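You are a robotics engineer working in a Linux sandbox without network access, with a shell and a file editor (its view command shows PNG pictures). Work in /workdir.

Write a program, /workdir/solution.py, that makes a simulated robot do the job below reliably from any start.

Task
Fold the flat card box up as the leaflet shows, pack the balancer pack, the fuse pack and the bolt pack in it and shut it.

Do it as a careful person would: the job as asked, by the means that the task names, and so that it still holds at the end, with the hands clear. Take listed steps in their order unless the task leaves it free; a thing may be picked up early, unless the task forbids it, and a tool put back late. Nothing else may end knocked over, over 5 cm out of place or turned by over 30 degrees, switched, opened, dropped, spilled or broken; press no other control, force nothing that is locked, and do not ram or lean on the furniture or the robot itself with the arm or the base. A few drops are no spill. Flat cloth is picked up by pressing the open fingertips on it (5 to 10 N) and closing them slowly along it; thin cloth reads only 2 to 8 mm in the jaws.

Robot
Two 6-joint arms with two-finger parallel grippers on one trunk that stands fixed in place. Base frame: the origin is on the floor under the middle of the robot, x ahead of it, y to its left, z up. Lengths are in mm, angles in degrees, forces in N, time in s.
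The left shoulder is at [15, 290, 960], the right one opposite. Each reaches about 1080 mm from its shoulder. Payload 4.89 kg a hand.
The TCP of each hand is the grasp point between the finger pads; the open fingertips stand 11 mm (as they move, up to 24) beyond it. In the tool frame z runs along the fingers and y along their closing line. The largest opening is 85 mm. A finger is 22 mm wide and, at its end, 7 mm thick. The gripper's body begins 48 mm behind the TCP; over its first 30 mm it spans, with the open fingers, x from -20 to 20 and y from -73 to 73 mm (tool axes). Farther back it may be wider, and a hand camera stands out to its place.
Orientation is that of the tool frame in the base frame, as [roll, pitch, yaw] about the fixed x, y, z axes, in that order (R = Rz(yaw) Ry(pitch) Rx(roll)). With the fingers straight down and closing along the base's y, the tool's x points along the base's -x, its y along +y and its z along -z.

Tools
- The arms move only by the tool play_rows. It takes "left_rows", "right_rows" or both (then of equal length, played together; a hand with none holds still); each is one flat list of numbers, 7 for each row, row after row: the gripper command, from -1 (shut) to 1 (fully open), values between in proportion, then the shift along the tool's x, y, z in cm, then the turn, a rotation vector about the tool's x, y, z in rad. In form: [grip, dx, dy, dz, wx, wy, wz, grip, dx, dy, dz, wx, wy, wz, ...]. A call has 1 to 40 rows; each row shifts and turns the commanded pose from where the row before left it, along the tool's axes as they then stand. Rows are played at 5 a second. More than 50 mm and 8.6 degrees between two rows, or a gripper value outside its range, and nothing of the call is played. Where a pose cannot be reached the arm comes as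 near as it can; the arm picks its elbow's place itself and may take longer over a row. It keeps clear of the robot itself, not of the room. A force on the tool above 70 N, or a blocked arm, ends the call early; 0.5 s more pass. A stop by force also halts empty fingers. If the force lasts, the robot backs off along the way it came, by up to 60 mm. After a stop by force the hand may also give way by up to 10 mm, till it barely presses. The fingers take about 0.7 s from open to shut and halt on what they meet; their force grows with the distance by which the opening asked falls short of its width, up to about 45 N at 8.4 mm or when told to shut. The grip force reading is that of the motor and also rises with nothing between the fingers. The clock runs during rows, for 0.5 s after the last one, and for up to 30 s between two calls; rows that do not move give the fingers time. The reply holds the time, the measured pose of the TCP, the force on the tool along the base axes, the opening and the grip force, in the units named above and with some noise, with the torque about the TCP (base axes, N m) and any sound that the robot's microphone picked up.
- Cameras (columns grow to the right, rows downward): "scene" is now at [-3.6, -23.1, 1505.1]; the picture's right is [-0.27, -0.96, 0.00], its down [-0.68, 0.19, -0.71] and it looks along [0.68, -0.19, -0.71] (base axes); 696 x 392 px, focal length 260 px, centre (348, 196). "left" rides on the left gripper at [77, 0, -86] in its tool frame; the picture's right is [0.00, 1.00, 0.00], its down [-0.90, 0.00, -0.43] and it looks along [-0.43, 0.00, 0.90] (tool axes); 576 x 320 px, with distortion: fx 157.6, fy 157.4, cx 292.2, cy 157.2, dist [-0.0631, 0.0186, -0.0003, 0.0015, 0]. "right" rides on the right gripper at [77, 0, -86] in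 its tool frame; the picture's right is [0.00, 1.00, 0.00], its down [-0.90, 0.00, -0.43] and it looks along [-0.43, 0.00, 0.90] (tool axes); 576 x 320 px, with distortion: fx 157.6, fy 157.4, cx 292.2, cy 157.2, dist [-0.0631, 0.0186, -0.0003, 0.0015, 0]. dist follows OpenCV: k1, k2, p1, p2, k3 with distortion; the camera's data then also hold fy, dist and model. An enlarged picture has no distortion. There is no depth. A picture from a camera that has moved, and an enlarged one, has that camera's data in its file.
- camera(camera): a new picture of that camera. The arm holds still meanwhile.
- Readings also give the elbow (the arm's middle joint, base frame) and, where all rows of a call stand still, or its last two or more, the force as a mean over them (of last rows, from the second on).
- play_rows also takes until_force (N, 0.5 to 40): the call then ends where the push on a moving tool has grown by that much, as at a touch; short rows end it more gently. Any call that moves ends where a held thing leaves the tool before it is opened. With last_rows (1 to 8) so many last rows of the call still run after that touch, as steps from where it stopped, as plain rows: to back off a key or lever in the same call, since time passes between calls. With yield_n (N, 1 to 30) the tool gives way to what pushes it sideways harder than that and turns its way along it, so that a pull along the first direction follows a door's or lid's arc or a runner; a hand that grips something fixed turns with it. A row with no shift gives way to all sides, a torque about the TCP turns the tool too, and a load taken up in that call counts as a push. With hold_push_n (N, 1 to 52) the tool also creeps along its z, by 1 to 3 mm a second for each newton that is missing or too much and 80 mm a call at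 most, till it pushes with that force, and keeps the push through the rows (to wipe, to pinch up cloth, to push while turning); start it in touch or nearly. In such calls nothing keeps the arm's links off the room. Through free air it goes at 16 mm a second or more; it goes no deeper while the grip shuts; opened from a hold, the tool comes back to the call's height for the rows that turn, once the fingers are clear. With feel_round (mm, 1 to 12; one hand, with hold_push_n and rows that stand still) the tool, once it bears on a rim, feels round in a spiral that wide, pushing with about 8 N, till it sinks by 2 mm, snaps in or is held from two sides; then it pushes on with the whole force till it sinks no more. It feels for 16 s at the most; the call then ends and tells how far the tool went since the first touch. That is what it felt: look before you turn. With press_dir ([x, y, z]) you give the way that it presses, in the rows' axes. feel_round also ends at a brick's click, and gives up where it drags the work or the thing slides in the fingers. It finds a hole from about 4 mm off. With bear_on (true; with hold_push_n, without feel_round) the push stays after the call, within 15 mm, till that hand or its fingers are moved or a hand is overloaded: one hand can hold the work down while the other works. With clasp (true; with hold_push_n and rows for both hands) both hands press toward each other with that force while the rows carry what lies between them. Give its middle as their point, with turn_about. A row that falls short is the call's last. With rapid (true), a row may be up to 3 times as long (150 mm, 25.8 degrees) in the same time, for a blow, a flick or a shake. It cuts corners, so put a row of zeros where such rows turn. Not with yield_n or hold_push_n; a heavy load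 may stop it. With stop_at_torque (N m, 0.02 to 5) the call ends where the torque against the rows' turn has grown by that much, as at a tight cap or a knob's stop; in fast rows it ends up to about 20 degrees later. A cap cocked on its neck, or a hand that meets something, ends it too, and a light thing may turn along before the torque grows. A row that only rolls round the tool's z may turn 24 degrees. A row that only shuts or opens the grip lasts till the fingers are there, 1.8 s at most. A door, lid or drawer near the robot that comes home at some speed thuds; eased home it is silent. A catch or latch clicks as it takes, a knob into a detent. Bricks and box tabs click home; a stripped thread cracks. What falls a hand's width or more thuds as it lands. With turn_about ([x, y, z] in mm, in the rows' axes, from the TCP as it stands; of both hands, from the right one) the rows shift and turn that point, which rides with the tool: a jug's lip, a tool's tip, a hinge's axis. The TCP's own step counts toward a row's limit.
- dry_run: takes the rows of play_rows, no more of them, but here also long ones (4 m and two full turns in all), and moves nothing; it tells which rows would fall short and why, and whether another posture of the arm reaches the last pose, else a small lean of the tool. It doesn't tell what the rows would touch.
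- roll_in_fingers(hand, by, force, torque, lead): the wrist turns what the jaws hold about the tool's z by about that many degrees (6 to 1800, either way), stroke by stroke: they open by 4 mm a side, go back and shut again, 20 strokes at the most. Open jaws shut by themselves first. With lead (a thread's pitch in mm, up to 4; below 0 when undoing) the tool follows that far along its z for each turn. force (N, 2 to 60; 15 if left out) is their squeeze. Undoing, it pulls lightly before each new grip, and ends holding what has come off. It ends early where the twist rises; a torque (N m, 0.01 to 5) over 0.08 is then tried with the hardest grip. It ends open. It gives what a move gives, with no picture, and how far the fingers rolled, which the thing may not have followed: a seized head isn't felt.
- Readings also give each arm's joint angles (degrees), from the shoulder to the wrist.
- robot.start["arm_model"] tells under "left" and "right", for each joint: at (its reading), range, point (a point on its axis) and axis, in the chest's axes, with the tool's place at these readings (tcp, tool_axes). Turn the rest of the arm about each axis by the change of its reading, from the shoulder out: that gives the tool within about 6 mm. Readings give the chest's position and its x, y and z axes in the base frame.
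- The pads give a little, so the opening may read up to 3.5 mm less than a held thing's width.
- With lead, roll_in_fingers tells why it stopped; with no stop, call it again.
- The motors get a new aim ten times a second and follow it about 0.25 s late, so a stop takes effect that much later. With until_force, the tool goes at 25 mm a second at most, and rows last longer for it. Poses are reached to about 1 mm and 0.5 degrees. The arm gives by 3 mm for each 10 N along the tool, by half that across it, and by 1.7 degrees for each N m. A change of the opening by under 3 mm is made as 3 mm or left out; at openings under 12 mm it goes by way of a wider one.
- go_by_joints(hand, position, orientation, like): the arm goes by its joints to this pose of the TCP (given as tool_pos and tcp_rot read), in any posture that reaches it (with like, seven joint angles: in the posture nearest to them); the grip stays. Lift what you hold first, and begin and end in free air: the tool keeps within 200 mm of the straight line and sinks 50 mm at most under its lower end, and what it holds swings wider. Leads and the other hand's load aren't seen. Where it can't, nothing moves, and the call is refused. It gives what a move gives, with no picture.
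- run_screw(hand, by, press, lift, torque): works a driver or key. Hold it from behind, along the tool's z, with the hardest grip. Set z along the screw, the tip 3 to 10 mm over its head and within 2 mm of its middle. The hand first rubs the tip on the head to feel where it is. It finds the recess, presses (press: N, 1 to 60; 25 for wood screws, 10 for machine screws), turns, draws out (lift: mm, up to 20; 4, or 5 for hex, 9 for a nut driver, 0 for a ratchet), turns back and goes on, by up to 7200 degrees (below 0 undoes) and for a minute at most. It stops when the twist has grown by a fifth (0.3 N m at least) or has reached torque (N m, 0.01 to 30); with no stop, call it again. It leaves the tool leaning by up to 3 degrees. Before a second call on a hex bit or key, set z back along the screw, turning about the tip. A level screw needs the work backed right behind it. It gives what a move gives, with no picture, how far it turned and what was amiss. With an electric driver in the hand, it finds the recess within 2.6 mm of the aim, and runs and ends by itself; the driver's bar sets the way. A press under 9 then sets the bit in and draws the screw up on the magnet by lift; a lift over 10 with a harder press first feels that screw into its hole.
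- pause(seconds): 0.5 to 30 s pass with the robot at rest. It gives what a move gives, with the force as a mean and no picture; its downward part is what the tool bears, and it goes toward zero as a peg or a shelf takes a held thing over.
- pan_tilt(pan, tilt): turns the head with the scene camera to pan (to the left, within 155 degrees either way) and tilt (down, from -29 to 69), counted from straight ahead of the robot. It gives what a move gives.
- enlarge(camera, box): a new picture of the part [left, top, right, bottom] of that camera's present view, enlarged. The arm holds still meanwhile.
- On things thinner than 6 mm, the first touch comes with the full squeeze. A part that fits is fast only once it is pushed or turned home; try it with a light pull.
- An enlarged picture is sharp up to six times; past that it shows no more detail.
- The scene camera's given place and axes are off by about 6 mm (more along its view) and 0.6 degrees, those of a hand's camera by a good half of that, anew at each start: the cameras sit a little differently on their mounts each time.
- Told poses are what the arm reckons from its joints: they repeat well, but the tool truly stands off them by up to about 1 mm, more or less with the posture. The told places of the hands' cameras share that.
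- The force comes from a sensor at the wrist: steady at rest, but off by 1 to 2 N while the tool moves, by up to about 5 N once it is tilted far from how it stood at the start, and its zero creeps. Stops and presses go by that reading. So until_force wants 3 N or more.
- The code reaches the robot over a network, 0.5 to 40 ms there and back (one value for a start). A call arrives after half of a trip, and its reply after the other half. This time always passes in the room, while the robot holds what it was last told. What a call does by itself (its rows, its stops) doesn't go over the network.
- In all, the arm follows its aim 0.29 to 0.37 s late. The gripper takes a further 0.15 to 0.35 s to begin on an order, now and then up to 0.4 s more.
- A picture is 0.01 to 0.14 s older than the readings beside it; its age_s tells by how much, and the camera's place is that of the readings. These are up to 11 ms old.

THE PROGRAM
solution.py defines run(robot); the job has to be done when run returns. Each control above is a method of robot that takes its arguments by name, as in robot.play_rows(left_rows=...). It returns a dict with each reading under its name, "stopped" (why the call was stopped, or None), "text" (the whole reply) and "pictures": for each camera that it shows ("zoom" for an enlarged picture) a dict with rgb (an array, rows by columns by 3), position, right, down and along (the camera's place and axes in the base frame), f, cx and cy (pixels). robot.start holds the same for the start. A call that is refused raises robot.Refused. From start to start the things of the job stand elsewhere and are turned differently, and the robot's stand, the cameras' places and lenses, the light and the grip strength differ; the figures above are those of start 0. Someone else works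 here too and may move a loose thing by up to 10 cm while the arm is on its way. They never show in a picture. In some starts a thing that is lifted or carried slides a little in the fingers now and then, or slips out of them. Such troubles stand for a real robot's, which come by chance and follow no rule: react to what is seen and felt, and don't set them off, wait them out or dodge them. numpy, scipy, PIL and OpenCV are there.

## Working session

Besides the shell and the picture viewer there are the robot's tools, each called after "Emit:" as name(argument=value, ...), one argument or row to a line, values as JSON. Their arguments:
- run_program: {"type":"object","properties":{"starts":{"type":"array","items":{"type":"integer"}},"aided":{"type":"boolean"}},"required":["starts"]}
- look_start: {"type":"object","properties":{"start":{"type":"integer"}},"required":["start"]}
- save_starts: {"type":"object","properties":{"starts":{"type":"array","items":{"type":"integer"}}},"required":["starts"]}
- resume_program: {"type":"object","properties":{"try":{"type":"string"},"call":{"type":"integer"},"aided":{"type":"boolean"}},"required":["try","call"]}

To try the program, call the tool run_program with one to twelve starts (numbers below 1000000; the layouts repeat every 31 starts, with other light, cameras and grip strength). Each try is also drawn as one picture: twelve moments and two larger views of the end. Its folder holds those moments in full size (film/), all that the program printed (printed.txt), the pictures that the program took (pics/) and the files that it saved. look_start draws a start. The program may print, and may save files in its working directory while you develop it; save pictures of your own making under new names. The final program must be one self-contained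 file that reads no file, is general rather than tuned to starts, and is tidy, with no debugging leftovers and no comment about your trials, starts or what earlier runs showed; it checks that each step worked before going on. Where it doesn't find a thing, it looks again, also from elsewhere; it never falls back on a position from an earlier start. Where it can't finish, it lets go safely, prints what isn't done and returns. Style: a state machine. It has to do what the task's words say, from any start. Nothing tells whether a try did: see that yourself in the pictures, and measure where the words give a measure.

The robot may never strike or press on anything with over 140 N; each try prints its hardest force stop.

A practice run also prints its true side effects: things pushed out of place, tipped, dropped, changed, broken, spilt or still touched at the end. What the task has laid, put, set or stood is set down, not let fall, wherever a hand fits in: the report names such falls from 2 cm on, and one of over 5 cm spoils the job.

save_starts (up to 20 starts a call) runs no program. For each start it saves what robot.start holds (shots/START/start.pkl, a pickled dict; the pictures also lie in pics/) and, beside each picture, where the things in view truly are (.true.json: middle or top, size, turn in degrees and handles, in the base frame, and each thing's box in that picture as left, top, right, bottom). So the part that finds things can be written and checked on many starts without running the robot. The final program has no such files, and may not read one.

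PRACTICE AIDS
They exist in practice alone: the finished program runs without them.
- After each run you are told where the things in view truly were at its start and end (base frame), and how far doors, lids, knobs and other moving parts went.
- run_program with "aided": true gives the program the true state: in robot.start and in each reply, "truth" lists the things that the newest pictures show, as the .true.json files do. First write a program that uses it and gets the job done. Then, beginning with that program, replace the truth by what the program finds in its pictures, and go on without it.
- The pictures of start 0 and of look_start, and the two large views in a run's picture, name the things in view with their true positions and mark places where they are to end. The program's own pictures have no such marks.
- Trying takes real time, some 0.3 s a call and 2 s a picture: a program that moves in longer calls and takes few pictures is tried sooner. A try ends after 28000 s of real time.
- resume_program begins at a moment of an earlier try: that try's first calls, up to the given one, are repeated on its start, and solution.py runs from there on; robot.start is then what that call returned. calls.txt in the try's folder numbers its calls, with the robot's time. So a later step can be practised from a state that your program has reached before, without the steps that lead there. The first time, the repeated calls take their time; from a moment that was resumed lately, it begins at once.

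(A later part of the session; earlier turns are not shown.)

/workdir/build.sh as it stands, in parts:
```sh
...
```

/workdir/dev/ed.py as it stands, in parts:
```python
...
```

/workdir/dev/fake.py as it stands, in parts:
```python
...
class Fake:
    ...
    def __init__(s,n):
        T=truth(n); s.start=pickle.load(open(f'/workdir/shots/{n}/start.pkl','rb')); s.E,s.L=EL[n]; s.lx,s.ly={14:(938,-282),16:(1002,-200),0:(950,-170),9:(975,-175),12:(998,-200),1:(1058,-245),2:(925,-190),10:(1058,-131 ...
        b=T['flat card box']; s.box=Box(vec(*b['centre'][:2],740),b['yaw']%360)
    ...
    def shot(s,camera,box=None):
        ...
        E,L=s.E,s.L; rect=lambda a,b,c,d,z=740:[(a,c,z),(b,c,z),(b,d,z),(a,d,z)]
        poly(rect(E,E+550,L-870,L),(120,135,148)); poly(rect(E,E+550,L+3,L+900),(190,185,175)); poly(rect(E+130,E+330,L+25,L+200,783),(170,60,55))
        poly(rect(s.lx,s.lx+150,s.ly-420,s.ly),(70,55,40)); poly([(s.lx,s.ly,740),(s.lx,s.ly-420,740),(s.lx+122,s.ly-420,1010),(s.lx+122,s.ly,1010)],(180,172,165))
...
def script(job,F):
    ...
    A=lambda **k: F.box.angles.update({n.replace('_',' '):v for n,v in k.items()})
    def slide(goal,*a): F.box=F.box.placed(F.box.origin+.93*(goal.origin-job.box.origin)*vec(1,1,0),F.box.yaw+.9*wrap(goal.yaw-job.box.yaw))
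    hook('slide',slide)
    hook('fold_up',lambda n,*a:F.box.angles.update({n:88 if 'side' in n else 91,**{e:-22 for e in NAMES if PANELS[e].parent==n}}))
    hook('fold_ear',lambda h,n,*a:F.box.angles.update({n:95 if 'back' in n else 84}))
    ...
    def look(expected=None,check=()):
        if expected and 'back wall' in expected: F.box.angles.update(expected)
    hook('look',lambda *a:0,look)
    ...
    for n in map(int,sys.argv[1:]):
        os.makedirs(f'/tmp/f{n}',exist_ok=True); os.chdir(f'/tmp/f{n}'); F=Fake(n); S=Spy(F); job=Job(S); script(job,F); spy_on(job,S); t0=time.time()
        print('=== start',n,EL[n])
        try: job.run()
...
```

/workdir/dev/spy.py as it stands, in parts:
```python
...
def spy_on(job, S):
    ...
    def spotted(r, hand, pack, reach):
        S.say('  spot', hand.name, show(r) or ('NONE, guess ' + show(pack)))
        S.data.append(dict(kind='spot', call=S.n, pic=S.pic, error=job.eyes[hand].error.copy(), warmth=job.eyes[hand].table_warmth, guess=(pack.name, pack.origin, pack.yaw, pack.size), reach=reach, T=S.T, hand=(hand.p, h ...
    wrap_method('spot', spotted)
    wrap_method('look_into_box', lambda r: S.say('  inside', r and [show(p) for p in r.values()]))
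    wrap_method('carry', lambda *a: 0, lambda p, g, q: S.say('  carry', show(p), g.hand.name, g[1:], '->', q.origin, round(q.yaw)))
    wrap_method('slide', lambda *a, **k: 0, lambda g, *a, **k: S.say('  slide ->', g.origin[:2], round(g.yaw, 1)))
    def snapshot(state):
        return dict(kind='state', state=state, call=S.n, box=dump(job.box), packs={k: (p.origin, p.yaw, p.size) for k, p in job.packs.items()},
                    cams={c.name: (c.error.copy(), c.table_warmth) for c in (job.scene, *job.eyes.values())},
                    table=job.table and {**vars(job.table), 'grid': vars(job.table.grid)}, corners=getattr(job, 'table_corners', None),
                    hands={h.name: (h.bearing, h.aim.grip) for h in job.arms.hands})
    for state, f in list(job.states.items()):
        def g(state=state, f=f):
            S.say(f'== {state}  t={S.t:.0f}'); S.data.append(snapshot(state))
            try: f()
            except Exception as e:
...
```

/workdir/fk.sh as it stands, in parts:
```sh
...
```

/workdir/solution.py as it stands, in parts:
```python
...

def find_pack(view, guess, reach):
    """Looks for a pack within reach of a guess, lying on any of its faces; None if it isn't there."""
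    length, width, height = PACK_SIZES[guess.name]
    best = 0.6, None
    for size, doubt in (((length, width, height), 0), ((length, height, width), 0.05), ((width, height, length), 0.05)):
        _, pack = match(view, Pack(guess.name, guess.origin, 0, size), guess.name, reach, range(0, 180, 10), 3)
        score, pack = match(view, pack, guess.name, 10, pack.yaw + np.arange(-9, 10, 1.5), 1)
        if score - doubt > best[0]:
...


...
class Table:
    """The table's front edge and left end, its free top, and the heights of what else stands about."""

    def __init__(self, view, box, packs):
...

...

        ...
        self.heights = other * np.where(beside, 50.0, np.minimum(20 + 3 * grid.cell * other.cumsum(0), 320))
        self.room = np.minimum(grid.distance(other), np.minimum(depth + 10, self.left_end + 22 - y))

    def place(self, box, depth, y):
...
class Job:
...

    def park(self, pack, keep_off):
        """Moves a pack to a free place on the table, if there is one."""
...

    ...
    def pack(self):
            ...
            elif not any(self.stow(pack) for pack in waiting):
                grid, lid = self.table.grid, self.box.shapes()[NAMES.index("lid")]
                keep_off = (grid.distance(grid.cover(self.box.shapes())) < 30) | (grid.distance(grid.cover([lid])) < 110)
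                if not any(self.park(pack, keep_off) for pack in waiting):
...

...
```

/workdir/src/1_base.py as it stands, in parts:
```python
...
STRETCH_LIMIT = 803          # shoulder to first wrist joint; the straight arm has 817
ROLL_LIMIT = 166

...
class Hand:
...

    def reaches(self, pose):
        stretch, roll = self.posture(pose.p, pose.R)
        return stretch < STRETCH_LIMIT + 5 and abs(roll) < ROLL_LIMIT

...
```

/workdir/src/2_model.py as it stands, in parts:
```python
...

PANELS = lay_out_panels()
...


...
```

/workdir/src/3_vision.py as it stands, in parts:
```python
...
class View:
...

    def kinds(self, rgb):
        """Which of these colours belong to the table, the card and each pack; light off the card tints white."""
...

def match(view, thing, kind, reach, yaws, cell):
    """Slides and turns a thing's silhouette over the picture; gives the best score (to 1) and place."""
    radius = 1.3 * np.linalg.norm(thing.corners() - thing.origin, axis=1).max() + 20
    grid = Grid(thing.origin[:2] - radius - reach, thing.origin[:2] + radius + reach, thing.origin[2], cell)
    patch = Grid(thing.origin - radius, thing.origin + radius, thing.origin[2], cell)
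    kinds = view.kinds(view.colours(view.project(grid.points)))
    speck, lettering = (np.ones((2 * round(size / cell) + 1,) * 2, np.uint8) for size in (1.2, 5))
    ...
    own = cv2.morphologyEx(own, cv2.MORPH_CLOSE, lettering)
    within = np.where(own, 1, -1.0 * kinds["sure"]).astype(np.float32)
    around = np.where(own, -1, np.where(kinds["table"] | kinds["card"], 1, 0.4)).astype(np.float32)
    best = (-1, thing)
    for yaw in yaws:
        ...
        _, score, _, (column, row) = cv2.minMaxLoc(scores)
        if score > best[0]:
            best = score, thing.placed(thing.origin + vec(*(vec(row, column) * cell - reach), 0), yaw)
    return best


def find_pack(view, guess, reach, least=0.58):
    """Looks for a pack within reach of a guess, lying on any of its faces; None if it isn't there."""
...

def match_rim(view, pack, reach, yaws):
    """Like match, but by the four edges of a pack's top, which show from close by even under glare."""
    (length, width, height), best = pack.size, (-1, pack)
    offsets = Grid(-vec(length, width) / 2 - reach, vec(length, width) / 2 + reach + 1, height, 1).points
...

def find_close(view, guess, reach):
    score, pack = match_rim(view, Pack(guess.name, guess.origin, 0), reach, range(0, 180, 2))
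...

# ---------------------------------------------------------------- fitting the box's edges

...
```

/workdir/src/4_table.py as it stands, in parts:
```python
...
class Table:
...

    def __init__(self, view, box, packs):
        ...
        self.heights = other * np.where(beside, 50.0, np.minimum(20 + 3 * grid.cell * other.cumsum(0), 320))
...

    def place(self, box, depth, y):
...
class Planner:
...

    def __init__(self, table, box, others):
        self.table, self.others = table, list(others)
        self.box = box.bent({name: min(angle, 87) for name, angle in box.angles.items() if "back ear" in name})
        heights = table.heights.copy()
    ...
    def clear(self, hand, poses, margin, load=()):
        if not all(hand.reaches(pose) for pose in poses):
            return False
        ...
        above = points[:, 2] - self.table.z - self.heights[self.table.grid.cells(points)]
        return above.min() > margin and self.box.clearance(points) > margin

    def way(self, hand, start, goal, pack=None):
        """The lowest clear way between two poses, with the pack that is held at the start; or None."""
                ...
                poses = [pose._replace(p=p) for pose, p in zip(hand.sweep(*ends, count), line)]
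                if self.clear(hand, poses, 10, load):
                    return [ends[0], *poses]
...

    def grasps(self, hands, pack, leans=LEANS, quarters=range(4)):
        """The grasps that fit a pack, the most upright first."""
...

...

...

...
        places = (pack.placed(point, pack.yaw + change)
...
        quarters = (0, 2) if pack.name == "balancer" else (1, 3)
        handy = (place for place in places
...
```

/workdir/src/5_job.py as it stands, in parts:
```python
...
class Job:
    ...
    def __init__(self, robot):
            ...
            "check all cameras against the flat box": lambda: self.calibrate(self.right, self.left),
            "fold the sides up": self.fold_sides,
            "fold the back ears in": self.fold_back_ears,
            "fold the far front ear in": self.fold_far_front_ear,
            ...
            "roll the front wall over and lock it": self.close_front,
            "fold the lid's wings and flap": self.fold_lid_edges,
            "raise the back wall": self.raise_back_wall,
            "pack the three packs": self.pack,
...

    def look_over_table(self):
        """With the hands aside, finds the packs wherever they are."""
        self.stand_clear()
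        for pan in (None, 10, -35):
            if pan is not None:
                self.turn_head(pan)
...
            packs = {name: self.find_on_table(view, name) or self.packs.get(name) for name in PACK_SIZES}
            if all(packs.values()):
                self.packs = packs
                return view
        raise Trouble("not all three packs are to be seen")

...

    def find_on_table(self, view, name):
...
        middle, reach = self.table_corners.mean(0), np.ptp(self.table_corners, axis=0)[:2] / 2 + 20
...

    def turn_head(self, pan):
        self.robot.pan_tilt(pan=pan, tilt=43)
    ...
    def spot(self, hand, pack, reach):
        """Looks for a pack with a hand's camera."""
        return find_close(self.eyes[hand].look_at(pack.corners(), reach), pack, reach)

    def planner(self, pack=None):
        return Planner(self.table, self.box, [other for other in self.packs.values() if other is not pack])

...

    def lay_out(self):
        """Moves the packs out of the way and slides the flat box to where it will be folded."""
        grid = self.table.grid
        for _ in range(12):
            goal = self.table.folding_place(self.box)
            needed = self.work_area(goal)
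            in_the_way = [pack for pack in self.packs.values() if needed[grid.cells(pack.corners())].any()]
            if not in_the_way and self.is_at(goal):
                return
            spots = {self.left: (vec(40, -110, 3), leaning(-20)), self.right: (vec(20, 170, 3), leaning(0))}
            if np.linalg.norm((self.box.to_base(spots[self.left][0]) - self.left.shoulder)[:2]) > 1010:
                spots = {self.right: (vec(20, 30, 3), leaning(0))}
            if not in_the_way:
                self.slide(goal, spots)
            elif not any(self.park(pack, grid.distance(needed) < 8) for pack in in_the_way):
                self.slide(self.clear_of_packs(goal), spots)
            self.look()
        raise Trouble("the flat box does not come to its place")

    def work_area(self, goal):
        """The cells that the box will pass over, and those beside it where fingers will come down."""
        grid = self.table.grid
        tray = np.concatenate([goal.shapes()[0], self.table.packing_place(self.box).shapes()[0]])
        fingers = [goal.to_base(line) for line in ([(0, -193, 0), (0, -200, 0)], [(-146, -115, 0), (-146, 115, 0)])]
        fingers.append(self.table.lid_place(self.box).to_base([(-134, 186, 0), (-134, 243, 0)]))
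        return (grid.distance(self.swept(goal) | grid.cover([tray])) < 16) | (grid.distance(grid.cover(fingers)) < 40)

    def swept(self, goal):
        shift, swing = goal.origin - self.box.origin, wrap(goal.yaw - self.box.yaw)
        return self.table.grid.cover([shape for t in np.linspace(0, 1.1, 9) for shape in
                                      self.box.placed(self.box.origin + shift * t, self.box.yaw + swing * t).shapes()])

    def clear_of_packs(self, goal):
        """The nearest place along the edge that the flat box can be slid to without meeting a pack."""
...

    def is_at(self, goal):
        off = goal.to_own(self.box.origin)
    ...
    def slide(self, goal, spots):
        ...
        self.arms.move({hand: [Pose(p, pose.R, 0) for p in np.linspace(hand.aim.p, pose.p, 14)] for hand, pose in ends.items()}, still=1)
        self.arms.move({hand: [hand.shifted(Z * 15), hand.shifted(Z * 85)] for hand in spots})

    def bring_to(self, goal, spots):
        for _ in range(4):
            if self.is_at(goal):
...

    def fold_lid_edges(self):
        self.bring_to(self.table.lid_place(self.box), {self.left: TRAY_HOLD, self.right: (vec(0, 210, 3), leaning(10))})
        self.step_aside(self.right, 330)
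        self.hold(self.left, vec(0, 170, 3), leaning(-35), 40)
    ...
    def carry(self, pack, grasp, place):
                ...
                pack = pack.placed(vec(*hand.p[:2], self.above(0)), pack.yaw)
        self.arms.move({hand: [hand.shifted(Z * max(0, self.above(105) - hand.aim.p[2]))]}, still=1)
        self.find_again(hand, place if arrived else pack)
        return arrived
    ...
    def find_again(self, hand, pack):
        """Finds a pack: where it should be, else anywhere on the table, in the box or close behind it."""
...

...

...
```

View /workdir/v/m.png

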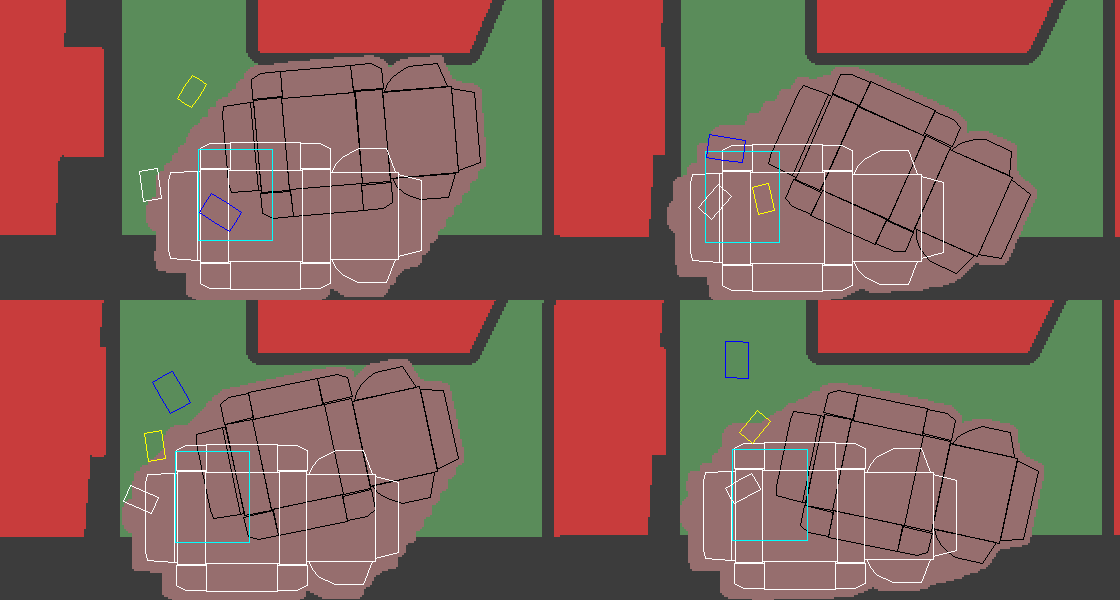

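```bash
cd /workdir && cat > /tmp/e.py <<'EOF'
exec(open('/workdir/dev/ed.py').read())
model.sub('''PANELS = lay_out_panels()
''','''PANELS = lay_out_panels()
READY_TO_PACK = {**dict.fromkeys(PANELS, 90.0), "floor": 0.0, "back wall": 42.0, "lid": 3.0, "flap": 52.0}
''')
table.sub('''        self.room = np.minimum(grid.distance(other), np.minimum(depth + 10, self.left_end + 22 - y))
''','''        self.free = (grid.distance(other) > 22) & (depth > 12) & (~beside | (depth < 112))
''')
table.sub('''"""The table's front edge and left end, its free top, and the heights of what else stands about."""''',
'''"""The table's front edge and left end, the free top (with the next table's front) and what else stands about."""''')
table.between("    def free_places(",None,'''    def free_places(self, hands, pack, keep_off):
        """Places off the marked cells where a pack can later be taken the way that it goes into the box."""
        table, grid = self.table, self.table.grid
        later = Planner(table, table.packing_place(self.box).bent(READY_TO_PACK), self.others)
        free = table.free & ~keep_off & (later.box.to_own(grid.points)[..., 1] < BACK_Y + 30)
        for thing in (later.box, *self.others):
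            free &= grid.distance(grid.cover(thing.shapes())) > 26

        def cost(point):
            white_on_white = pack.name == "bolt" and point[1] > table.left_end - 28
            return np.linalg.norm(point - later.box.to_base(-Y * 170)) + 400 * white_on_white

        points = grid.points[::5, ::5][(grid.distance(~free) > min(pack.size[:2]) / 2)[::5, ::5]]
        places = (pack.placed(point, pack.yaw + change)
                  for point in sorted(points, key=cost) for change in (0, 30, -30, 60, -60, 90))
        quarters = (0, 2) if pack.name == "balancer" else (1, 3)
        handy = (place for place in places
                 if free[grid.cells(place.corners())].all() and any(later.grasps(hands, place, LEANS[:7], quarters)))
        return [place.placed(place.origin, place.yaw + flip) for place in islice(handy, 40) for flip in (0, 180)]
''')
job.between("    def look_over_table(self):","    def turn_head(",'''    def look_over_table(self):
        """With the hands aside, finds the packs wherever they are."""
        self.stand_clear()
        for pan in (None, 10, -35):
            if pan is not None:
                self.turn_head(pan)
            view = self.table_view()
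            packs = {name: self.find_on_table(view, name) or self.packs.get(name) for name in PACK_SIZES}
            if all(packs.values()):
                self.packs = packs
                return view
        raise Trouble("not all three packs are to be seen")

    def table_view(self):
        return self.scene.look_at(np.array([*self.table_corners, self.table_corners[1] + Y * 220]), 30)

    def find_on_table(self, view, name):
        """Looks where a pack was, then all over. Paper is much like the white pack, so that must match closely."""
        least = 0.75 if name == "bolt" else 0.58
        middle, reach = self.table_corners.mean(0), np.ptp(self.table_corners, axis=0)[:2] / 2 + 20
        return (name in self.packs and find_pack(view, self.packs[name], 120, least)
                or find_pack(view, Pack(name, middle, 0), reach, least))

''')
job.sub("self.find_on_table(self.scene.look_at(self.table_corners, 30), name)","self.find_on_table(self.table_view(), name)")
job.sub('''        name = pack.name
        found = self.spot(hand, pack, 40)
''','''        name = pack.name
        self.packs[name] = pack
        found = self.spot(hand, pack, 40)
''')
job.between("    def park(self, pack, keep_off):","        if plan:",'''    def park(self, pack, keep_off=np.False_):
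        """Moves a pack to a free place, if there is one."""
        planner = self.planner(pack)
        plan = planner.transfer(self.arms.hands, pack, planner.free_places(self.arms.hands, pack, keep_off))
''')
job.between("            else:\n                grid, lid = self.table.grid","        raise Trouble(\"the packs do not come",'''            elif not any(self.stow(pack) or self.park(pack) for pack in waiting):
                raise Trouble(f"no hand gets at the {waiting[0].name} pack")
''')
F('dev/lo.py').sub("t.room>25","t.free"); F('dev/t3.py').sub("t.room>45","t.free")
fake.sub("F=Fake(n); S=Spy(F)","os.makedirs(f'/tmp/f{n}',exist_ok=True); os.chdir(f'/tmp/f{n}'); F=Fake(n); S=Spy(F)")
fake.sub("19:(1045,-120)}","19:(1045,-120),18:(1060,-200)}")
EOF
python3 /tmp/e.py; ./fk.sh "6 8 3 0 1 2 4 5 7 9" "13 18 10 11 12 14 15 16 17 19" 200 | grep -v "^   [a-z_]*[/ ].*: " | paste -sd' ' | sed 's/=== start/\n/g' 
```

```text
 6 (660, 50)    653 s, cpu 19 s; ba:l0 bo:l0 ba:r0 fu:r15 bo:l0 
 8 (710, 0)    678 s, cpu 26 s; ba:r0 fu:r0 bo:r15 ba:r0 fu:l0 bo:r25 
 3 (660, 0)    669 s, cpu 19 s; fu:r0 bo:r0 ba:r34 fu:l0 bo:r0 bo:r0 
 0 (560, 100)    622 s, cpu 16 s; ba:l8 fu:r8 bo:l0 
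 1 (660, 50)    673 s, cpu 19 s; fu:r0 ba:r25 ba:r0 fu:l0 bo:r0 
 2 (560, 100) Could not pack the three packs: the packs do not come to lie in the box Traceback (most recent call last):   File "/workdir/src/1_base.py", line 226, in move   File "/workdir/src/1_base.py", line 209, in play     reply = self.robot.play_rows(**options)   File "<string>", line 24, in call   File "/workdir/dev/fake.py", line 29, in play_rows     assert len(N)==1 and 1<=max(N)<=40; s.calls+=1; assert s.calls<400; s.t+=.5; w=s.where()                                                            ^^^^^^^^^^^ AssertionError    853 s, cpu 33 s; ba:l0 fu:l0 bo:r0 bo:l0 bo:l0 bo:l0 bo:l0 bo:l0 bo:l0 bo:l0 bo:l0 bo:l0 bo:l0 bo:l0 bo:l0 bo:l0 bo:l0 bo:l0 
 4 (610, 100)    636 s, cpu 20 s; fu:l0 ba:r25 fu:l0 bo:l0 
 5 (660, 100)    666 s, cpu 20 s; ba:r8 fu:l0 ba:l0 fu:l0 bo:l15 
 7 (560, 100)    629 s, cpu 19 s; ba:l0 fu:l0 bo:l0 
 9 (610, 100) Could not find the box and the packs: not all three packs are to be seen    7 s, cpu 10 s;  
 13 (660, 0) 
 18 (610, 100) Could not lay the flat box along the table's edge: the box is not to be seen in the shape that it should have    114 s, cpu 3 s;  
 10 (660, 100)    700 s, cpu 21 s; ba:r-35 ba:l15 ba:l0 fu:l0 bo:l34 bo:r15 bo:r0 
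 11 (660, 50)    722 s, cpu 26 s; fu:l0 bo:l0 ba:r15 ba:r25 fu:l0 fu:l0 bo:r0 bo:r0 bo:r8 
 12 (610, 50)    7 s, cpu 9 s;  
 14 (560, 50)    660 s, cpu 18 s; ba:l0 fu:r15 fu:l15 fu:l34 bo:l0 
 15 (610, 0)    644 s, cpu 19 s; bo:r0 ba:l34 fu:r0 bo:l0 
 16 (610, 100)    633 s, cpu 19 s; ba:r25 fu:l0 bo:l0 
 17 (610, 50)    668 s, cpu 20 s; ba:l0 fu:r0 bo:r25 bo:r34 bo:l0 
 19 (660, 100)    655 s, cpu 20 s; fu:l0 ba:l0 fu:l0 bo:r25 bo:r25
```

```bash
cd /workdir && tail -5 /tmp/f2/log.txt | cut -c1-190; grep "carry\|spot" /tmp/f2/log.txt | sed -n 7,13p | cut -c1-170; echo; tail -7 /tmp/f18/log.txt | cut -c1-150; for n in 3 10 11 14 19 13; do echo "- $n"; grep "carry" /tmp/f$n/log.txt | sed 's/  */ /g' | cut -c1-130; done; grep -A4 "start 13" /tmp/b.txt | cut -c1-200; cat /tmp/a.txt /tmp/b.txt | grep "^   [a-z_]*[/ ].*: \|NOWAY" | sort | uniq | cut -c1-140
```

```text
505   spot left bolt [657.4   9.1 739.7] 107 
508   look [ 652.3 -163.8] 180.1 s0.87
508   carry bolt [657.4   9.1 739.7] 107  left (0, 0, 24) -> [657.4   9.1 739.7] 107
511   spot left bolt [657.4   9.1 739.7] 107 
516   TROUBLE  @ 
265   carry bolt [ 915. -130.  740.] 108  right (0, 0, 24) -> [657.4   9.1 739.7] 108
268   spot right bolt [ 914. -130.  740.] 113 
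278   spot right bolt [658.4   7.1 739.7] 108 
281   carry bolt [658.4   7.1 739.7] 108  left (0, 0, 24) -> [657.4   9.1 739.7] 108
284   spot left bolt [658.4   7.1 739.7] 110 
294   spot left bolt [657.4   9.1 739.7] 107 
297   carry bolt [657.4   9.1 739.7] 107  left (0, 0, 24) -> [657.4   9.1 739.7] 107

49   look [ 833.8 -310. ] 173.0 s0.00
49   TROUBLE the box is not to be seen in the shape that it should have @ 
55 == lay the flat box along the table's edge  t=0
55   slide -> [ 663.8 -272. ] 180.0
62    look FAILED the box is not to be seen in the shape that it should have
62   look [ 833.8 -310. ] 173.0 s0.00
62   TROUBLE the box is not to be seen in the shape that it should have @ 
- 3
16 carry fuse [ 894. -151. 740.] 142 right (0, 0, 24) -> [722.8 23. 739.7] 172
30 carry bolt [ 770. -126. 740.] 118 right (1, 0, 24) -> [862.8 -37. 739.7] 178
255 carry balancer [1029. -114. 740.] 0 right (2, 34, 24) -> [ 756.1 -182.5 742.7] 270
271 carry fuse [722.8 22. 739.7] 172 left (1, 0, 24) -> [ 704.2 -182.5 742.7] 270
288 carry bolt [837.8 -37. 739.7] 94 (36, 17, 60) right (1, 0, 24) -> [ 808.1 -182.5 742.7] 90
296 carry bolt [862.8 -37. 739.7] -2 right (3, 0, 24) -> [ 808.1 -182.5 742.7] 270
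- 10
232 carry balancer [944. 19. 740.] 84 right (0, -35, 24) -> [ 756.1 -165.5 742.7] 90
240 carry balancer [944.1 20. 740. ] 88 left (1, 15, 24) -> [754.7 -4.2 739.7] 88
256 carry balancer [756.7 -5.2 739.7] 88 left (2, 0, 24) -> [ 756.1 -165.5 742.7] 90
272 carry fuse [838. 3. 740.] 134 left (1, 0, 24) -> [ 704. -165.5 742.7] 270
288 carry bolt [961. -80. 740.] 33 left (1, 34, 24) -> [ 808.1 -165.6 742.7] 90
296 carry bolt [963. -80. 740.] 28 right (2, 15, 24) -> [754.7 -4.2 739.7] 28
312 carry bolt [756.7 -3.2 739.7] 28 right (1, 0, 24) -> [ 808.1 -165.6 742.7] 90
- 11
16 carry fuse [747. -51. 740.] 113 left (0, 0, 24) -> [788.8 3. 739.7] 173
30 carry bolt [ 739. -120. 740.] 0 left (2, 0, 24) -> [868.8 3. 739.7] 90
260 carry balancer [959. -31. 740.] 16 right (2, 15, 24) -> [ 751.8 -185.6 742.7] 270
268 carry balancer [959. -31. 740.] 13 right (2, 25, 24) -> [ 751.4 -185.6 742.7] 270
284 carry fuse [788.8 3. 739.7] 173 left (0, 0, 24) -> [755.9 -23.5 739.7] 173
300 carry fuse [756.9 -23.5 739.7] 173 left (1, 0, 24) -> [ 699.7 -185.7 742.7] 270
317 carry bolt [857.8 2. 739.7] 90 (60, 17, 36) right (1, 0, 24) -> [ 803.4 -185.5 742.7] 90
325 carry bolt [868.8 3. 739.7] 90 right (1, 0, 24) -> [ 803.6 -185.6 742.7] 90
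333 carry bolt [868.8 4. 739.7] 90 right (1, 8, 24) -> [ 803.7 -185.6 742.7] 90
- 14
232 carry balancer [632. -31. 740.] 122 left (0, 0, 24) -> [ 656. -215.4 742.7] 270
248 carry fuse [ 987. -154. 740.] 33 right (2, 15, 24) -> [655.6 -41.9 739.7] 63
264 carry fuse [656.6 -38.9 739.7] 63 left (1, 15, 9) -> [ 708. -215.7 742.7] 90
272 carry fuse [658.6 -42.9 739.7] 63 left (1, 34, 9) -> [ 708. -215.7 742.7] 90
288 carry bolt [744. -49. 740.] 170 left (1, 0, 24) -> [ 604. -215.2 742.7] 270
- 19
16 carry fuse [729. -1. 740.] 76 left (1, 0, 24) -> [746.7 36. 739.7] 76
246 carry balancer [830. 71. 740.] 94 left (0, 0, 24) -> [ 758.7 -162.9 742.7] 270
262 carry fuse [746.7 35. 739.7] 76 left (1, 0, 24) -> [ 706.7 -162.7 742.7] 270
278 carry bolt [957. -20. 740.] 98 (60, 17, 36) right (1, 25, 24) -> [ 810.6 -163.2 742.7] 90
286 carry bolt [970. -20. 740.] 98 right (1, 25, 24) -> [ 810.6 -163.2 742.7] 90
- 13
=== start 13 (660, 0)
Could not find the box and the packs: not all three packs are to be seen
Could not find the box and the packs: not all three packs are to be seen
Could not find the box and the packs: not all three packs are to be seen
Could not find the box and the packs: not all three packs are to be seen
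    stopped = self.play({hand: path[first:first + 40] for hand, path in paths.items()})
   close_front/roll_front : left box 4
   crease_inner_wall/lift_edge : left edge 0
   crease_inner_wall/lift_edge/crease : left edge 0
   fold_lid_edges : right wall 0
   fold_lid_edges : right wall 1
   fold_lid_edges : right wall 2
   fold_lid_edges : right wall 4
   fold_lid_edges : right wall 5
   fold_lid_edges/bring_to/slide : left box 4
   fold_lid_edges/fold_until/fold_up/crease : right edge 5
   fold_sides/fold_until/fold_up : too near 438
   fold_sides/fold_until/fold_up : too near 439
   fold_sides/fold_until/fold_up : too near 441
   fold_sides/fold_until/fold_up : too near 442
   fold_sides/fold_until/fold_up/crease : right edge 2
   lay_out/park/carry/set_down : right shirt 4
   lay_out/slide : left stretch 811
   pack/park/carry/set_down : right shirt 1
   pack/park/carry/set_down : right shirt 10
   pack/stand_clear/go : right stretch 817
   pack/stow/carry : right stretch 813
   pack/stow/carry/pick_up : left shirt 0
   pack/stow/carry/pick_up : left shirt 4
   pack/stow/carry/pick_up : right shirt 0
   pack/stow/carry/set_down : left box 0, right box 0
   pack/stow/carry/set_down : left box 1
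   pack/stow/carry/set_down : left box 2
   pack/stow/carry/set_down : right box 0
   pack/stow/carry/set_down : right box 1
   pack/stow/carry/set_down : right box 4, left box 1
   raise_back_wall/bring_to/slide : left box 4
   raise_back_wall/hold : left stretch 811
   raise_back_wall/hold/release : left stretch 811
   shut/tip_lid_over : right box 4
   shut/tuck_flap : left box 2
   shut/tuck_flap : left box 3
   shut/tuck_flap : left box 4
```

```bash
cd /workdir && cat > /tmp/e.py <<'EOF'
exec(open('/workdir/dev/ed.py').read())
vision.between("    within = np.where(own, 1,","    best = (-1, thing)",'''    stripe = cv2.morphologyEx(own, cv2.MORPH_OPEN, np.ones((2 * round(0.9 * radius / cell) + 1, 1), np.uint8), borderValue=0)
    within = np.select([stripe > 0, own > 0, kinds["sure"]], [0, 1, -1]).astype(np.float32)
    around = np.select([stripe > 0, own > 0, kinds["table"] | kinds["card"]], [0.6, -1, 1], 0.4).astype(np.float32)
''')
vision.sub('''gives the best score (to 1) and place."""
    radius''','''gives the best score (to 1) and place.

    A stripe of the thing's colour that is too long for it, such as the next table, counts neither way.
    """
    radius''')
table.between("    def grasps(self","    def free_places(",'''    def grasps(self, hands, pack, leans=LEANS, quarters=range(4), margin=3):
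        """The grasps that fit a pack, the most upright first."""
        for lean in leans:
            for hand in hands:
                for quarter in sorted(quarters, key=lambda k: abs(wrap(pack.yaw + 90 * k - 180))):
                    for opening in (24, 9):
                        grasp = Grasp(hand, quarter, lean, opening)
                        if self.fits(pack, grasp, opening, margin):
                            yield grasp
                            break

    def fits(self, pack, grasp, opening, margin):
        return self.clear(grasp.hand, [grasp_pose(pack, grasp, opening, rise) for rise in (0, 15, 30, 45)], margin)

    def transfer(self, grasps, pack, places):
        """One of the grasps and one of the places that the pack can be carried to with it; or None."""
        for grasp in grasps:
            for place in islice((place for place in places if self.fits(place, grasp, 6, 1)), 4):
                if self.way(grasp.hand, grasp_pose(pack, grasp), grasp_pose(place, grasp), pack, 13):
                    return grasp, place
        return None

    def slots(self, pack):
        """The balancer pack goes in the middle of the box and the others beside it, all lying front to back."""
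        slots = [pack.placed(self.box.to_base((x, 1, 3)), self.box.yaw + yaw)
                 for x in ((0,) if pack.name == "balancer" else (-52, 52)) for yaw in (90, -90)]
        return [slot for slot in slots if all(np.linalg.norm(slot.origin - other.origin) > 42 for other in self.others)]

''')
table.sub("def way(self, hand, start, goal, pack=None):","def way(self, hand, start, goal, pack=None, margin=10):")
table.sub("self.clear(hand, poses, 10, load)","self.clear(hand, poses, margin, load)")
table.sub("if not all(hand.reaches(pose) for pose in poses):","if not all(hand.reaches(pose, margin % 10) for pose in poses):")
table.sub("hand.reaches(pose, margin % 10)","hand.reaches(pose, self.spare)")
table.sub("return above.min() > margin and self.box.clearance(points) > margin","return min(above.min(), self.box.clearance(points)) > margin + self.spare")
table.sub("""    def __init__(self, table, box, others):
        self.table, self.others = table, list(others)
""","""    def __init__(self, table, box, others, spare):
        self.table, self.others, self.spare = table, list(others), spare
""")
table.sub("pack=None, margin=10):","pack=None):"); table.sub("self.clear(hand, poses, margin, load)","self.clear(hand, poses, 9, load)")
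table.sub(", quarters=range(4), margin=3):",", quarters=range(4), margin=0):")
table.sub("def fits(self, pack, grasp, opening, margin):","def fits(self, pack, grasp, opening, margin=0):")
table.sub("self.fits(place, grasp, 6, 1))","self.fits(place, grasp, 6, 1 - self.spare))"); table.sub("pack, 13):","pack):")
table.sub("bent(READY_TO_PACK), self.others)","bent(READY_TO_PACK), self.others, self.spare)")
table.sub("-Y * 170","-Y * 200")
table.between("        handy = (place","        return [place.placed(place.origin, place.yaw + flip)",'''        handy = (place for place in places if free[grid.cells(place.corners())].all()
                 and later.transfer(later.grasps(hands, place, LEANS[:7], quarters, 1), place, later.slots(pack)[:2]))
''')
table.sub("islice(handy, 40)","islice(handy, 30)")
base.sub("""    def reaches(self, pose):""","""    def reaches(self, pose, spare=0):""")
base.sub("return stretch < STRETCH_LIMIT + 5 and abs(roll) < ROLL_LIMIT","return stretch < STRETCH_LIMIT + 7 - 2 * spare and abs(roll) < ROLL_LIMIT - spare")
base.sub("ROLL_LIMIT = 166","ROLL_LIMIT = 168")
job.sub("""    def planner(self, pack=None):
        return Planner(self.table, self.box, [other for other in self.packs.values() if other is not pack])""",
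"""    def planner(self, pack=None, spare=0):
        return Planner(self.table, self.box, [other for other in self.packs.values() if other is not pack], spare)""")
job.between("        planner = self.planner(pack)\n        plan = planner.transfer(self.arms.hands, pack, planner.free_places","        if plan:","""        planner, hands = self.planner(pack, 3), self.arms.hands
        plan = planner.transfer(planner.grasps(hands, pack), pack, planner.free_places(hands, pack, keep_off))
""")
job.between("        planner = self.planner(pack)\n        slots =","        self.stowed.discard","""        planner = self.planner(pack, 3)
        plan = planner.transfer(planner.grasps(self.arms.hands, pack), pack, planner.slots(pack))
""")
job.sub('''        """The balancer pack goes in the middle and the others beside it, all lying front to back."""
''','')
job.sub("""        self.arms.move({hand: [hand.shifted(Z * max(0, self.above(105) - hand.aim.p[2]))]}, still=1)
""","""        rises = [hand.shifted(Z * rise) for rise in np.arange(0, self.above(105) - hand.aim.p[2], 5)]
        self.arms.move({hand: [hand.aim, *filter(hand.reaches, rises)][-1:]}, still=1)
""")
job.between("    def lay_out(self):","    def swept(",'''    def lay_out(self):
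        """Moves the packs out of the way and slides the flat box to where it will be folded."""
        for _ in range(6):
            goal = self.table.folding_place(self.box)
            self.clear_way(goal, [[(0, -193, 0), (0, -200, 0)], [(-146, -115, 0), (-146, 115, 0)]])
            if self.is_at(goal):
                return
            spots = {self.left: (vec(40, -110, 3), leaning(-20)), self.right: (vec(20, 170, 3), leaning(0))}
            if np.linalg.norm((self.box.to_base(spots[self.left][0]) - self.left.shoulder)[:2]) > 1010:
                spots = {self.right: (vec(20, 30, 3), leaning(0))}
            self.slide(goal, spots)
        raise Trouble("the flat box does not come to its place")

    def clear_way(self, goal, edges=()):
        """Parks the packs that lie where the box will pass, or by edges where fingers will come down."""
        grid = self.table.grid
        tray = np.concatenate([goal.shapes()[0], self.table.packing_place(self.box).shapes()[0]])
        edges = [*map(goal.to_base, edges), self.table.lid_place(self.box).to_base([(-134, 186, 0), (-134, 243, 0)])]
        gap = np.minimum(grid.distance(self.swept(goal) | grid.cover([tray])) - 16, grid.distance(grid.cover(edges)) - 40)
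        for _ in range(9):
            in_the_way = [pack for pack in self.packs.values() if gap[grid.cells(pack.corners())].min() < 0]
            if not in_the_way:
                return
            if not any(self.park(pack, gap < 10) for pack in in_the_way):
                break
            self.stand_clear()
            self.look()
        raise Trouble("a pack lies in the way")

''')
job.between("    def clear_of_packs(","    def is_at(","")
job.sub("""hand.shifted(Z * 85)] for hand in spots})
""","""hand.shifted(Z * 85)] for hand in spots})
        self.box = self.box.placed(goal.origin, goal.yaw)
        self.look()
""")
job.sub("""            self.slide(goal, spots)
            self.look()
        raise Trouble("the box does not slide""","""            self.slide(goal, spots)
        raise Trouble("the box does not slide""")
job.sub("""            "fold the sides up": self.fold_sides,
""","""            "check that the box lies free and in its place": self.lay_out,
            "fold the sides up": self.fold_sides,
""")
job.sub("""            "fold the lid's wings and flap": self.fold_lid_edges,
""","""            "slide the tray along the edge": self.slide_tray,
            "fold the lid's wings and flap": self.fold_lid_edges,
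""")
job.sub("""    def fold_lid_edges(self):
        self.bring_to(self.table.lid_place(self.box), {self.left: TRAY_HOLD, self.right: (vec(0, 210, 3), leaning(10))})
""","""    def slide_tray(self):
        goal = self.table.lid_place(self.box)
        self.look_over_table()
        self.clear_way(goal)
        self.bring_to(goal, {self.left: TRAY_HOLD, self.right: (vec(0, 210, 3), leaning(10))})

    def fold_lid_edges(self):
""")
fake.sub("poly(rect(E+130,E+330,L+25,L+200,783),(170,60,55))","poly(rect(E+130,E+330,L+25,L+200,783)+rect(E+130,E+330,L+25,L+200),(170,60,55),hull=True)")
EOF
python3 /tmp/e.py; cat > fks.sh <<'EOF'
#!/bin/bash
cd /workdir; ./fk.sh "$1" "$2" 200 >/dev/null; cat /tmp/a.txt /tmp/b.txt | grep "^===\|cpu\|^Could\|Error" | uniq | paste -sd' ' | sed 's/=== start/\n/g;s/  */ /g' | cut -c1-190
cat /tmp/a.txt /tmp/b.txt | grep "^   [a-z_/]* : \|NOWAY" | grep -v "box [0-4]$\|edge [0-5]$\|wall [0-6]$\|too near 4[34]\|stretch 81[01]$" | sort | uniq | cut -c1-140
EOF
chmod +x fks.sh; ./fks.sh "6 8 3 0 1 2 4 5 7 9" "13 18 10 11 12 14 15 16 17 19"
```

```text
 6 (660, 50) 704 s, cpu 21 s; ba:l0 bo:l0 ba:r0 fu:r15 bo:l0 
 8 (710, 0) Could not lay the flat box along the table's edge: the box is not to be seen in the shape that it should have Could not check all cameras against the flat box: the hands' picture
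 3 (660, 0) 702 s, cpu 36 s; bo:r0 fu:r0 ba:r34 fu:l0 bo:r0 
 0 (560, 100) 676 s, cpu 20 s; ba:l8 fu:r8 bo:l34 bo:l0 
 1 (660, 50) 711 s, cpu 23 s; fu:r0 ba:r25 ba:r0 fu:l0 bo:r0 
 2 (560, 100) 689 s, cpu 22 s; ba:l0 fu:l0 bo:r0 bo:l0 
 4 (610, 100) 673 s, cpu 20 s; fu:l0 ba:r25 fu:l0 bo:r0 
 5 (660, 100) 699 s, cpu 23 s; ba:r8 fu:l0 ba:l0 fu:l0 bo:l15 
 7 (560, 100) 662 s, cpu 20 s; ba:l0 fu:l0 bo:l0 
 9 (610, 100) 678 s, cpu 22 s; ba:l34 fu:r25 fu:l0 bo:r0 
 13 (660, 0) Could not lay the flat box along the table's edge: the left hand does not reach the box Could not pack the three packs: the packs do not come to lie in the box AssertionError pr
```

```bash
cd /workdir && grep -v spot /tmp/f8/log.txt | head -22 | sed 's/  */ /g' | cut -c1-130; echo; grep -v "look" /tmp/f13/log.txt | sed 's/  */ /g' | cut -c1-130 | grep -v "== fold\|heard" | head -40; tail -3 /tmp/b.txt; tail -4 /tmp/f18/log.txt
```

```text
0 == find the box and the packs t=0
6 box [ 872.7 -386.4] 156.0 z 739.7 E 710.7 slope 0.0 L -2
6 == check the head's camera against the flat box t=0
16 box [ 873.8 -386.9] 156.1 z 739.7 E 707.8 slope 0.0 L -3
16 == lay the flat box along the table's edge t=0
16 carry fuse [ 802. -168. 740.] 13 right (2, 0, 24) -> [773.8 73.1 739.7] 13
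32 look [ 873.7 -386.9] 156.0 s0.99
32 carry balancer [902. -93. 740.] 80 right (1, 0, 24) -> [753.8 153.1 739.7] 110
48 look [ 873.7 -386.9] 156.0 s0.99
48 carry bolt [796. -71. 740.] 138 right (1, 25, 24) -> [973.8 -46.9 739.7] 108
64 look [ 873.7 -386.9] 156.0 s0.99
64 slide -> [ 763.8 -215.9] 180.0
71 look FAILED the box is not to be seen in the shape that it should have
71 look [ 763.8 -215.9] 180.0 s0.05
71 slide FAILED the box is not to be seen in the shape that it should have
71 TROUBLE the box is not to be seen in the shape that it should have @ 
74 == lay the flat box along the table's edge t=0
74 == check all cameras against the flat box t=0
91 TROUBLE the hands' pictures do not agree @ 
91 == check all cameras against the flat box t=0
108 TROUBLE the hands' pictures do not agree @ 
108 == check all cameras against the flat box t=0

0 == find the box and the packs t=0
6 box [ 834.7 -355.4] 192.1 z 739.7 E 660.7 slope 0.0 L -3
6 == check the head's camera against the flat box t=0
16 box [ 835.8 -356. ] 192.0 z 739.7 E 657.8 slope 0.0 L -0
16 == lay the flat box along the table's edge t=0
16 carry fuse [857. -70. 740.] 12 right (2, 0, 24) -> [715.8 44. 739.7] 12
19 spot right fuse [857. -70. 740.] 12 
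29 spot right fuse [715.8 44. 739.7] 12 
32 carry bolt [750. -42. 740.] 67 left (1, 0, 24) -> [735.8 124. 739.7] 97
35 spot left bolt [750. -41. 740.] 67 
45 spot left NONE, guess bolt [735.8 124. 739.7] 97 
48 inside None
48 carry FAILED the left hand does not reach the box
48 TROUBLE the left hand does not reach the box @ 
50 == lay the flat box along the table's edge t=0
50 slide -> [ 713.8 -244.2] 180.0
57 slide -> [ 713.8 -244.2] 180.0
62 slide -> [ 713.8 -244.2] 180.0
67 == check all cameras against the flat box t=0
87 box [ 714.3 -244.2] 180.1 z 739.7 E 660.3 slope 0.0 L -0
87 == check that the box lies free and in its place t=0
149 == crease the top of the front wall t=0
174 == raise the front wall t=0
186 == roll the front wall over and lock it t=0
208 == slide the tray along the edge t=0
213 slide -> [ 714.3 -181.6] 180.0
220 slide -> [ 714.3 -181.6] 180.0
255 == raise the back wall t=0
268 slide -> [ 758.3 -181.6] 180.0
276 slide -> [ 758.3 -181.6] 180.0
281 == pack the three packs t=0
286 carry balancer [ 966. -103. 740.] 30 right (2, 15, 24) -> [ 758.1 -182.5 742.7] 270
289 spot right balancer [ 965. -102. 740.] 28 
299 spot right balancer [ 758.1 -182.5 742.7] 90 
302 carry fuse [715.8 44. 739.7] 12 left (1, 0, 24) -> [ 706.2 -182.6 742.7] 270
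305 spot left fuse [715.8 44. 739.7] 12 
315 spot left fuse [ 705.2 -182.6 742.7] 92 
318 carry bolt [735.8 124. 739.7] 97 right (1, 0, 24) -> [ 810.1 -182.7 742.7] 90
321 spot right NONE, guess bolt [735.8 124. 739.7] 97 
323 spot right NONE, guess bolt [735.8 124. 739.7] 97 
    print('   %d s, cpu %d s;'%(F.t,time.time()-t0),' '.join(l.split()[2][:2]+re.search(r' (l|r)\w+ \(\d, (-?\d+)',l).expand(r':\1\2') for l in open('log.txt') if '  carry' in l)[:150]); by={}
                                                                              ^^^^^^^^^^^^^^^^^^^^^^^^^^^^^^^^^^^^^^^^^^^^^^
AttributeError: 'NoneType' object has no attribute 'expand'
55   slide -> [ 663.8 -272. ] 180.0
62    look FAILED the box is not to be seen in the shape that it should have
62   look [ 833.8 -310. ] 173.0 s0.00
62   TROUBLE the box is not to be seen in the shape that it should have @ 
```

```bash
cd /workdir && cat > /tmp/e.py <<'EOF'
exec(open('/workdir/dev/ed.py').read())
table.between("\n        def cost(point):","        places = (pack","""        if pack.name == "bolt":                               # it would not show on the white table
            free &= grid.points[..., 1] < table.left_end - 4
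        points = grid.points[::5, ::5][(grid.distance(~free) > min(pack.size[:2]) / 2)[::5, ::5]]
        points = points[np.argsort(np.linalg.norm(points - later.box.to_base(-Y * 200), axis=1))]
""")
table.sub("""        places = (pack.placed(point, pack.yaw + change)
                  for point in sorted(points, key=cost) for change in (0, 30, -30, 60, -60, 90))""","""        places = (pack.placed(point, pack.yaw + change) for point in points for change in (0, 30, -30, 60, -60, 90))""")
job.sub('''to where it will be folded."""
''','''to where it will be folded."""
        self.look()
''')
job.sub("""            found = self.find_on_table(self.table_view(), name) or self.look_into_box()[name]
        for hand, y in ((self.left, -60), (self.right, 200)):
            if not found:
                self.stand_clear(self.other(hand))
                self.go(hand, self.hovering(hand, (-140, y, 190)))
                found = self.spot(hand, Pack(name, self.box.to_base((-150, y, 0)), 0), 140)
""","""            found = self.find_on_table(self.table_view(), name)
        for point in ((0, 0, 3), (-150, -40, 0), (-150, 180, 0)):
            if not found:
                self.go(self.right, self.hovering(self.right, point + vec(-20, -20, 190)))
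                found = self.spot(self.right, Pack(name, self.box.to_base(point), 0), 110)
""")
fake.sub("    hook('slide',slide)\n","    pending=[]; hook('slide',lambda *a:0,lambda goal,*a:pending.append((goal,job.box)))\n")
fake.sub("def slide(goal,*a): F.box=F.box.placed(F.box.origin+.93*(goal.origin-job.box.origin)*vec(1,1,0),F.box.yaw+.9*wrap(goal.yaw-job.box.yaw))","def slide(goal,was): F.box=F.box.placed(F.box.origin+.96*(goal.origin-was.origin)*vec(1,1,0),F.box.yaw+.9*wrap(goal.yaw-was.yaw))")
fake.sub("        if expected and 'back wall'","        if pending: slide(*pending.pop())\n        if expected and 'back wall'")
fake.sub("if '  carry' in l)","if '  carry' in l and 'FAILED' not in l)")
fake.sub("assert s.calls<400","assert s.calls<500")
EOF
python3 /tmp/e.py; ./fks.sh "8 13 18 10 11 12" "14 15 16 17 19"
```

```text
 8 (710, 0) 707 s, cpu 44 s; fu:r0 ba:r0 bo:r25 ba:r0 fu:l15 bo:r25 
 13 (660, 0) 670 s, cpu 25 s; fu:r0 bo:r0 ba:r15 fu:l0 bo:r0 
 18 (610, 100) 636 s, cpu 16 s; ba:r25 fu:l0 bo:r0 
 10 (660, 100) 664 s, cpu 20 s; ba:l15 ba:l15 fu:l0 bo:r15 bo:r0 
 11 (660, 50) 668 s, cpu 19 s; fu:l0 bo:l0 ba:r25 fu:l0 bo:r0 
 12 (610, 50) Could not find the box and the packs: not all three packs are to be seen 7 s, cpu 10 s; 
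 14 (560, 50) 676 s, cpu 19 s; ba:l0 ba:l0 fu:r15 fu:l0 bo:l0 
 15 (610, 0) 652 s, cpu 19 s; bo:r0 ba:r34 fu:r0 bo:l0 
 16 (610, 100) 633 s, cpu 15 s; ba:r25 fu:l0 bo:r0 
 17 (610, 50) 667 s, cpu 18 s; ba:l0 fu:r0 bo:r25 bo:r34 bo:l0 
 19 (660, 100) 666 s, cpu 17 s; fu:l0 ba:l8 fu:l0 bo:r25 bo:r25
   lay_out/slide : left stretch 812
```

```bash
cd /workdir && cat > /tmp/e.py <<'EOF'
exec(open('/workdir/dev/ed.py').read())
vision.between("def find_pack(","def match_rim(",'''def match_colour(view, guess, reach):
    """Looks for a pack's colour within reach of a guess, lying on any of its faces."""
    length, width, height = PACK_SIZES[guess.name]
    best = Match(-1, guess)
    for size, doubt in (((length, width, height), 0), ((length, height, width), 0.07), ((width, height, length), 0.07)):
        for colour in PACK_COLOURS[guess.name]:
            _, pack = match(view, Pack(guess.name, guess.origin, 0, size), colour, reach, range(0, 180, 10), 3)
            score, pack = match(view, pack, colour, 10, pack.yaw + np.arange(-9, 10, 1.5), 1)
            best = best.or_better(score - doubt, pack)
            if best.score > 0.82:
                return best
    return best


''')
vision.sub("def match(view, thing,",'''class Match(namedtuple("Match", "score thing")):
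    def or_better(self, score, thing):
        return Match(score, thing) if score > self.score else self


def match(view, thing,''')
vision.sub("    best = (-1, thing)","    best = Match(-1, thing)")
vision.sub("""        if score > best[0]:
            best = score, thing.placed(thing.origin + vec(*(vec(row, column) * cell - reach), 0), yaw)
""","""        best = best.or_better(score, thing.placed(thing.origin + vec(*(vec(row, column) * cell - reach), 0), yaw))
""")
vision.sub("pack.size, (-1, pack)","pack.size, Match(-1, pack)")
vision.sub("""        if score > best[0]:
            best = score, pack.placed(turned.to_base((row - reach, column - reach, 0)), yaw)
""","""        best = best.or_better(score, pack.placed(turned.to_base((row - reach, column - reach, 0)), yaw))
""")
vision.sub("def match_rim(view, pack, reach, yaws):","def match_rim(view, pack, reach, yaws=range(0, 180, 2)):")
vision.between("def find_close(","# ---------------------------------------------------------------- fitting",'''def find_pack(view, guess, reach):
    """Finds a pack in a picture from close by; None if it isn't there."""
    score, pack = match_rim(view, Pack(guess.name, guess.origin, 0), reach)
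    return pack if score > 0.91 else match_colour(view, guess, reach).or_better(0.6, None).thing


''')
vision.sub('''    def kinds(self, rgb):''','''    def black_out(self, points):
        cv2.fillConvexPoly(self.rgb, cv2.convexHull(self.project(points).astype(np.int32)), (0, 0, 0))

    def kinds(self, rgb):''')
job.s=job.s.replace("find_close(","find_pack(")
job.between("    def find_on_table(","    def turn_head(",'''    def find_on_table(self, view, name):
        """Looks for a pack's colour where it was, then all over, and takes a closer look at whatever has it."""
        view, best = View(self.scene, view.picture), Match(1.35, None)
        searches = [(self.packs[name], 120)] if name in self.packs else []
        searches += [(Pack(name, self.table_corners.mean(0), 0), np.ptp(self.table_corners, axis=0)[:2] / 2 + 20)] * 5
        for guess, reach in searches:
            colour, pack = match_colour(view, guess, reach)
            if colour > 0.5:
                close = self.scene.look_at(pack.corners(), 40)
                for size in {pack.size, PACK_SIZES[name]}:
                    rim, found = match_rim(close, Pack(name, pack.origin, 0, size), 25)
                    best = best.or_better(colour + rim - 0.08 * (size != PACK_SIZES[name]), found)
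                if best.score > 1.55:
                    break
                view.black_out(pack.corners())
        return best.thing

''')
spy.sub("    wrap_method('spot', spotted)\n","""    wrap_method('spot', spotted)
    scores = []
    for fn in ('match_colour', 'match_rim'):
        def g(*a, f=globals().setdefault('_' + fn, globals()[fn]), fn=fn, **k):
            r = f(*a, **k); scores.append(f'{fn[6]}{r.score:.2f}')
            if fn == 'match_rim' and a[0].camera is job.scene: S.data.append(dict(kind='zoom', call=S.n, pic=S.pic, error=job.scene.error.copy(), warmth=job.scene.table_warmth, guess=(a[1].name, a[1].origin, 0, a[1].size), T=S.T))
            return r
        globals()[fn] = g
    def on_table(r, view, name):
        S.say('  table', show(r) or name + ' NONE', *scores)
        if name == 'bolt': S.data.append(dict(kind='table', call=S.n, pic=view.picture, error=job.scene.error.copy(), warmth=job.scene.table_warmth, box=dump(job.box), corners=job.table_corners))
    wrap_method('find_on_table', on_table, lambda *a: scores.clear())
""")
spy.sub("show(r) or ('NONE, guess ' + show(pack)))","show(r) or ('NONE, guess ' + show(pack)), *scores); scores.clear()")
EOF
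python3 /tmp/e.py; ./fks.sh "12" "9"; grep table /tmp/f12/log.txt | head -4; ./build.sh dev/spy.py
```

```text
 12 (610, 50) Could not find the box and the packs: not all three packs are to be seen 7 s, cpu 67 s; 
 9 (610, 100) Could not find the box and the packs: not all three packs are to be seen 7 s, cpu 66 s; 
5   table balancer NONE c0.88 r0.28 c0.35 c0.35 c0.35 c0.35
6   table fuse NONE c0.88 r0.28 c0.28 c0.28 c0.28 c0.28
10   table bolt NONE c0.74 r0.27 c0.52 r0.15 r0.27 c0.57 r0.24 c0.78 r0.27 c0.43
14   table balancer NONE c0.88 r0.28 c0.35 c0.35 c0.35 c0.35
1771 solution.py
```

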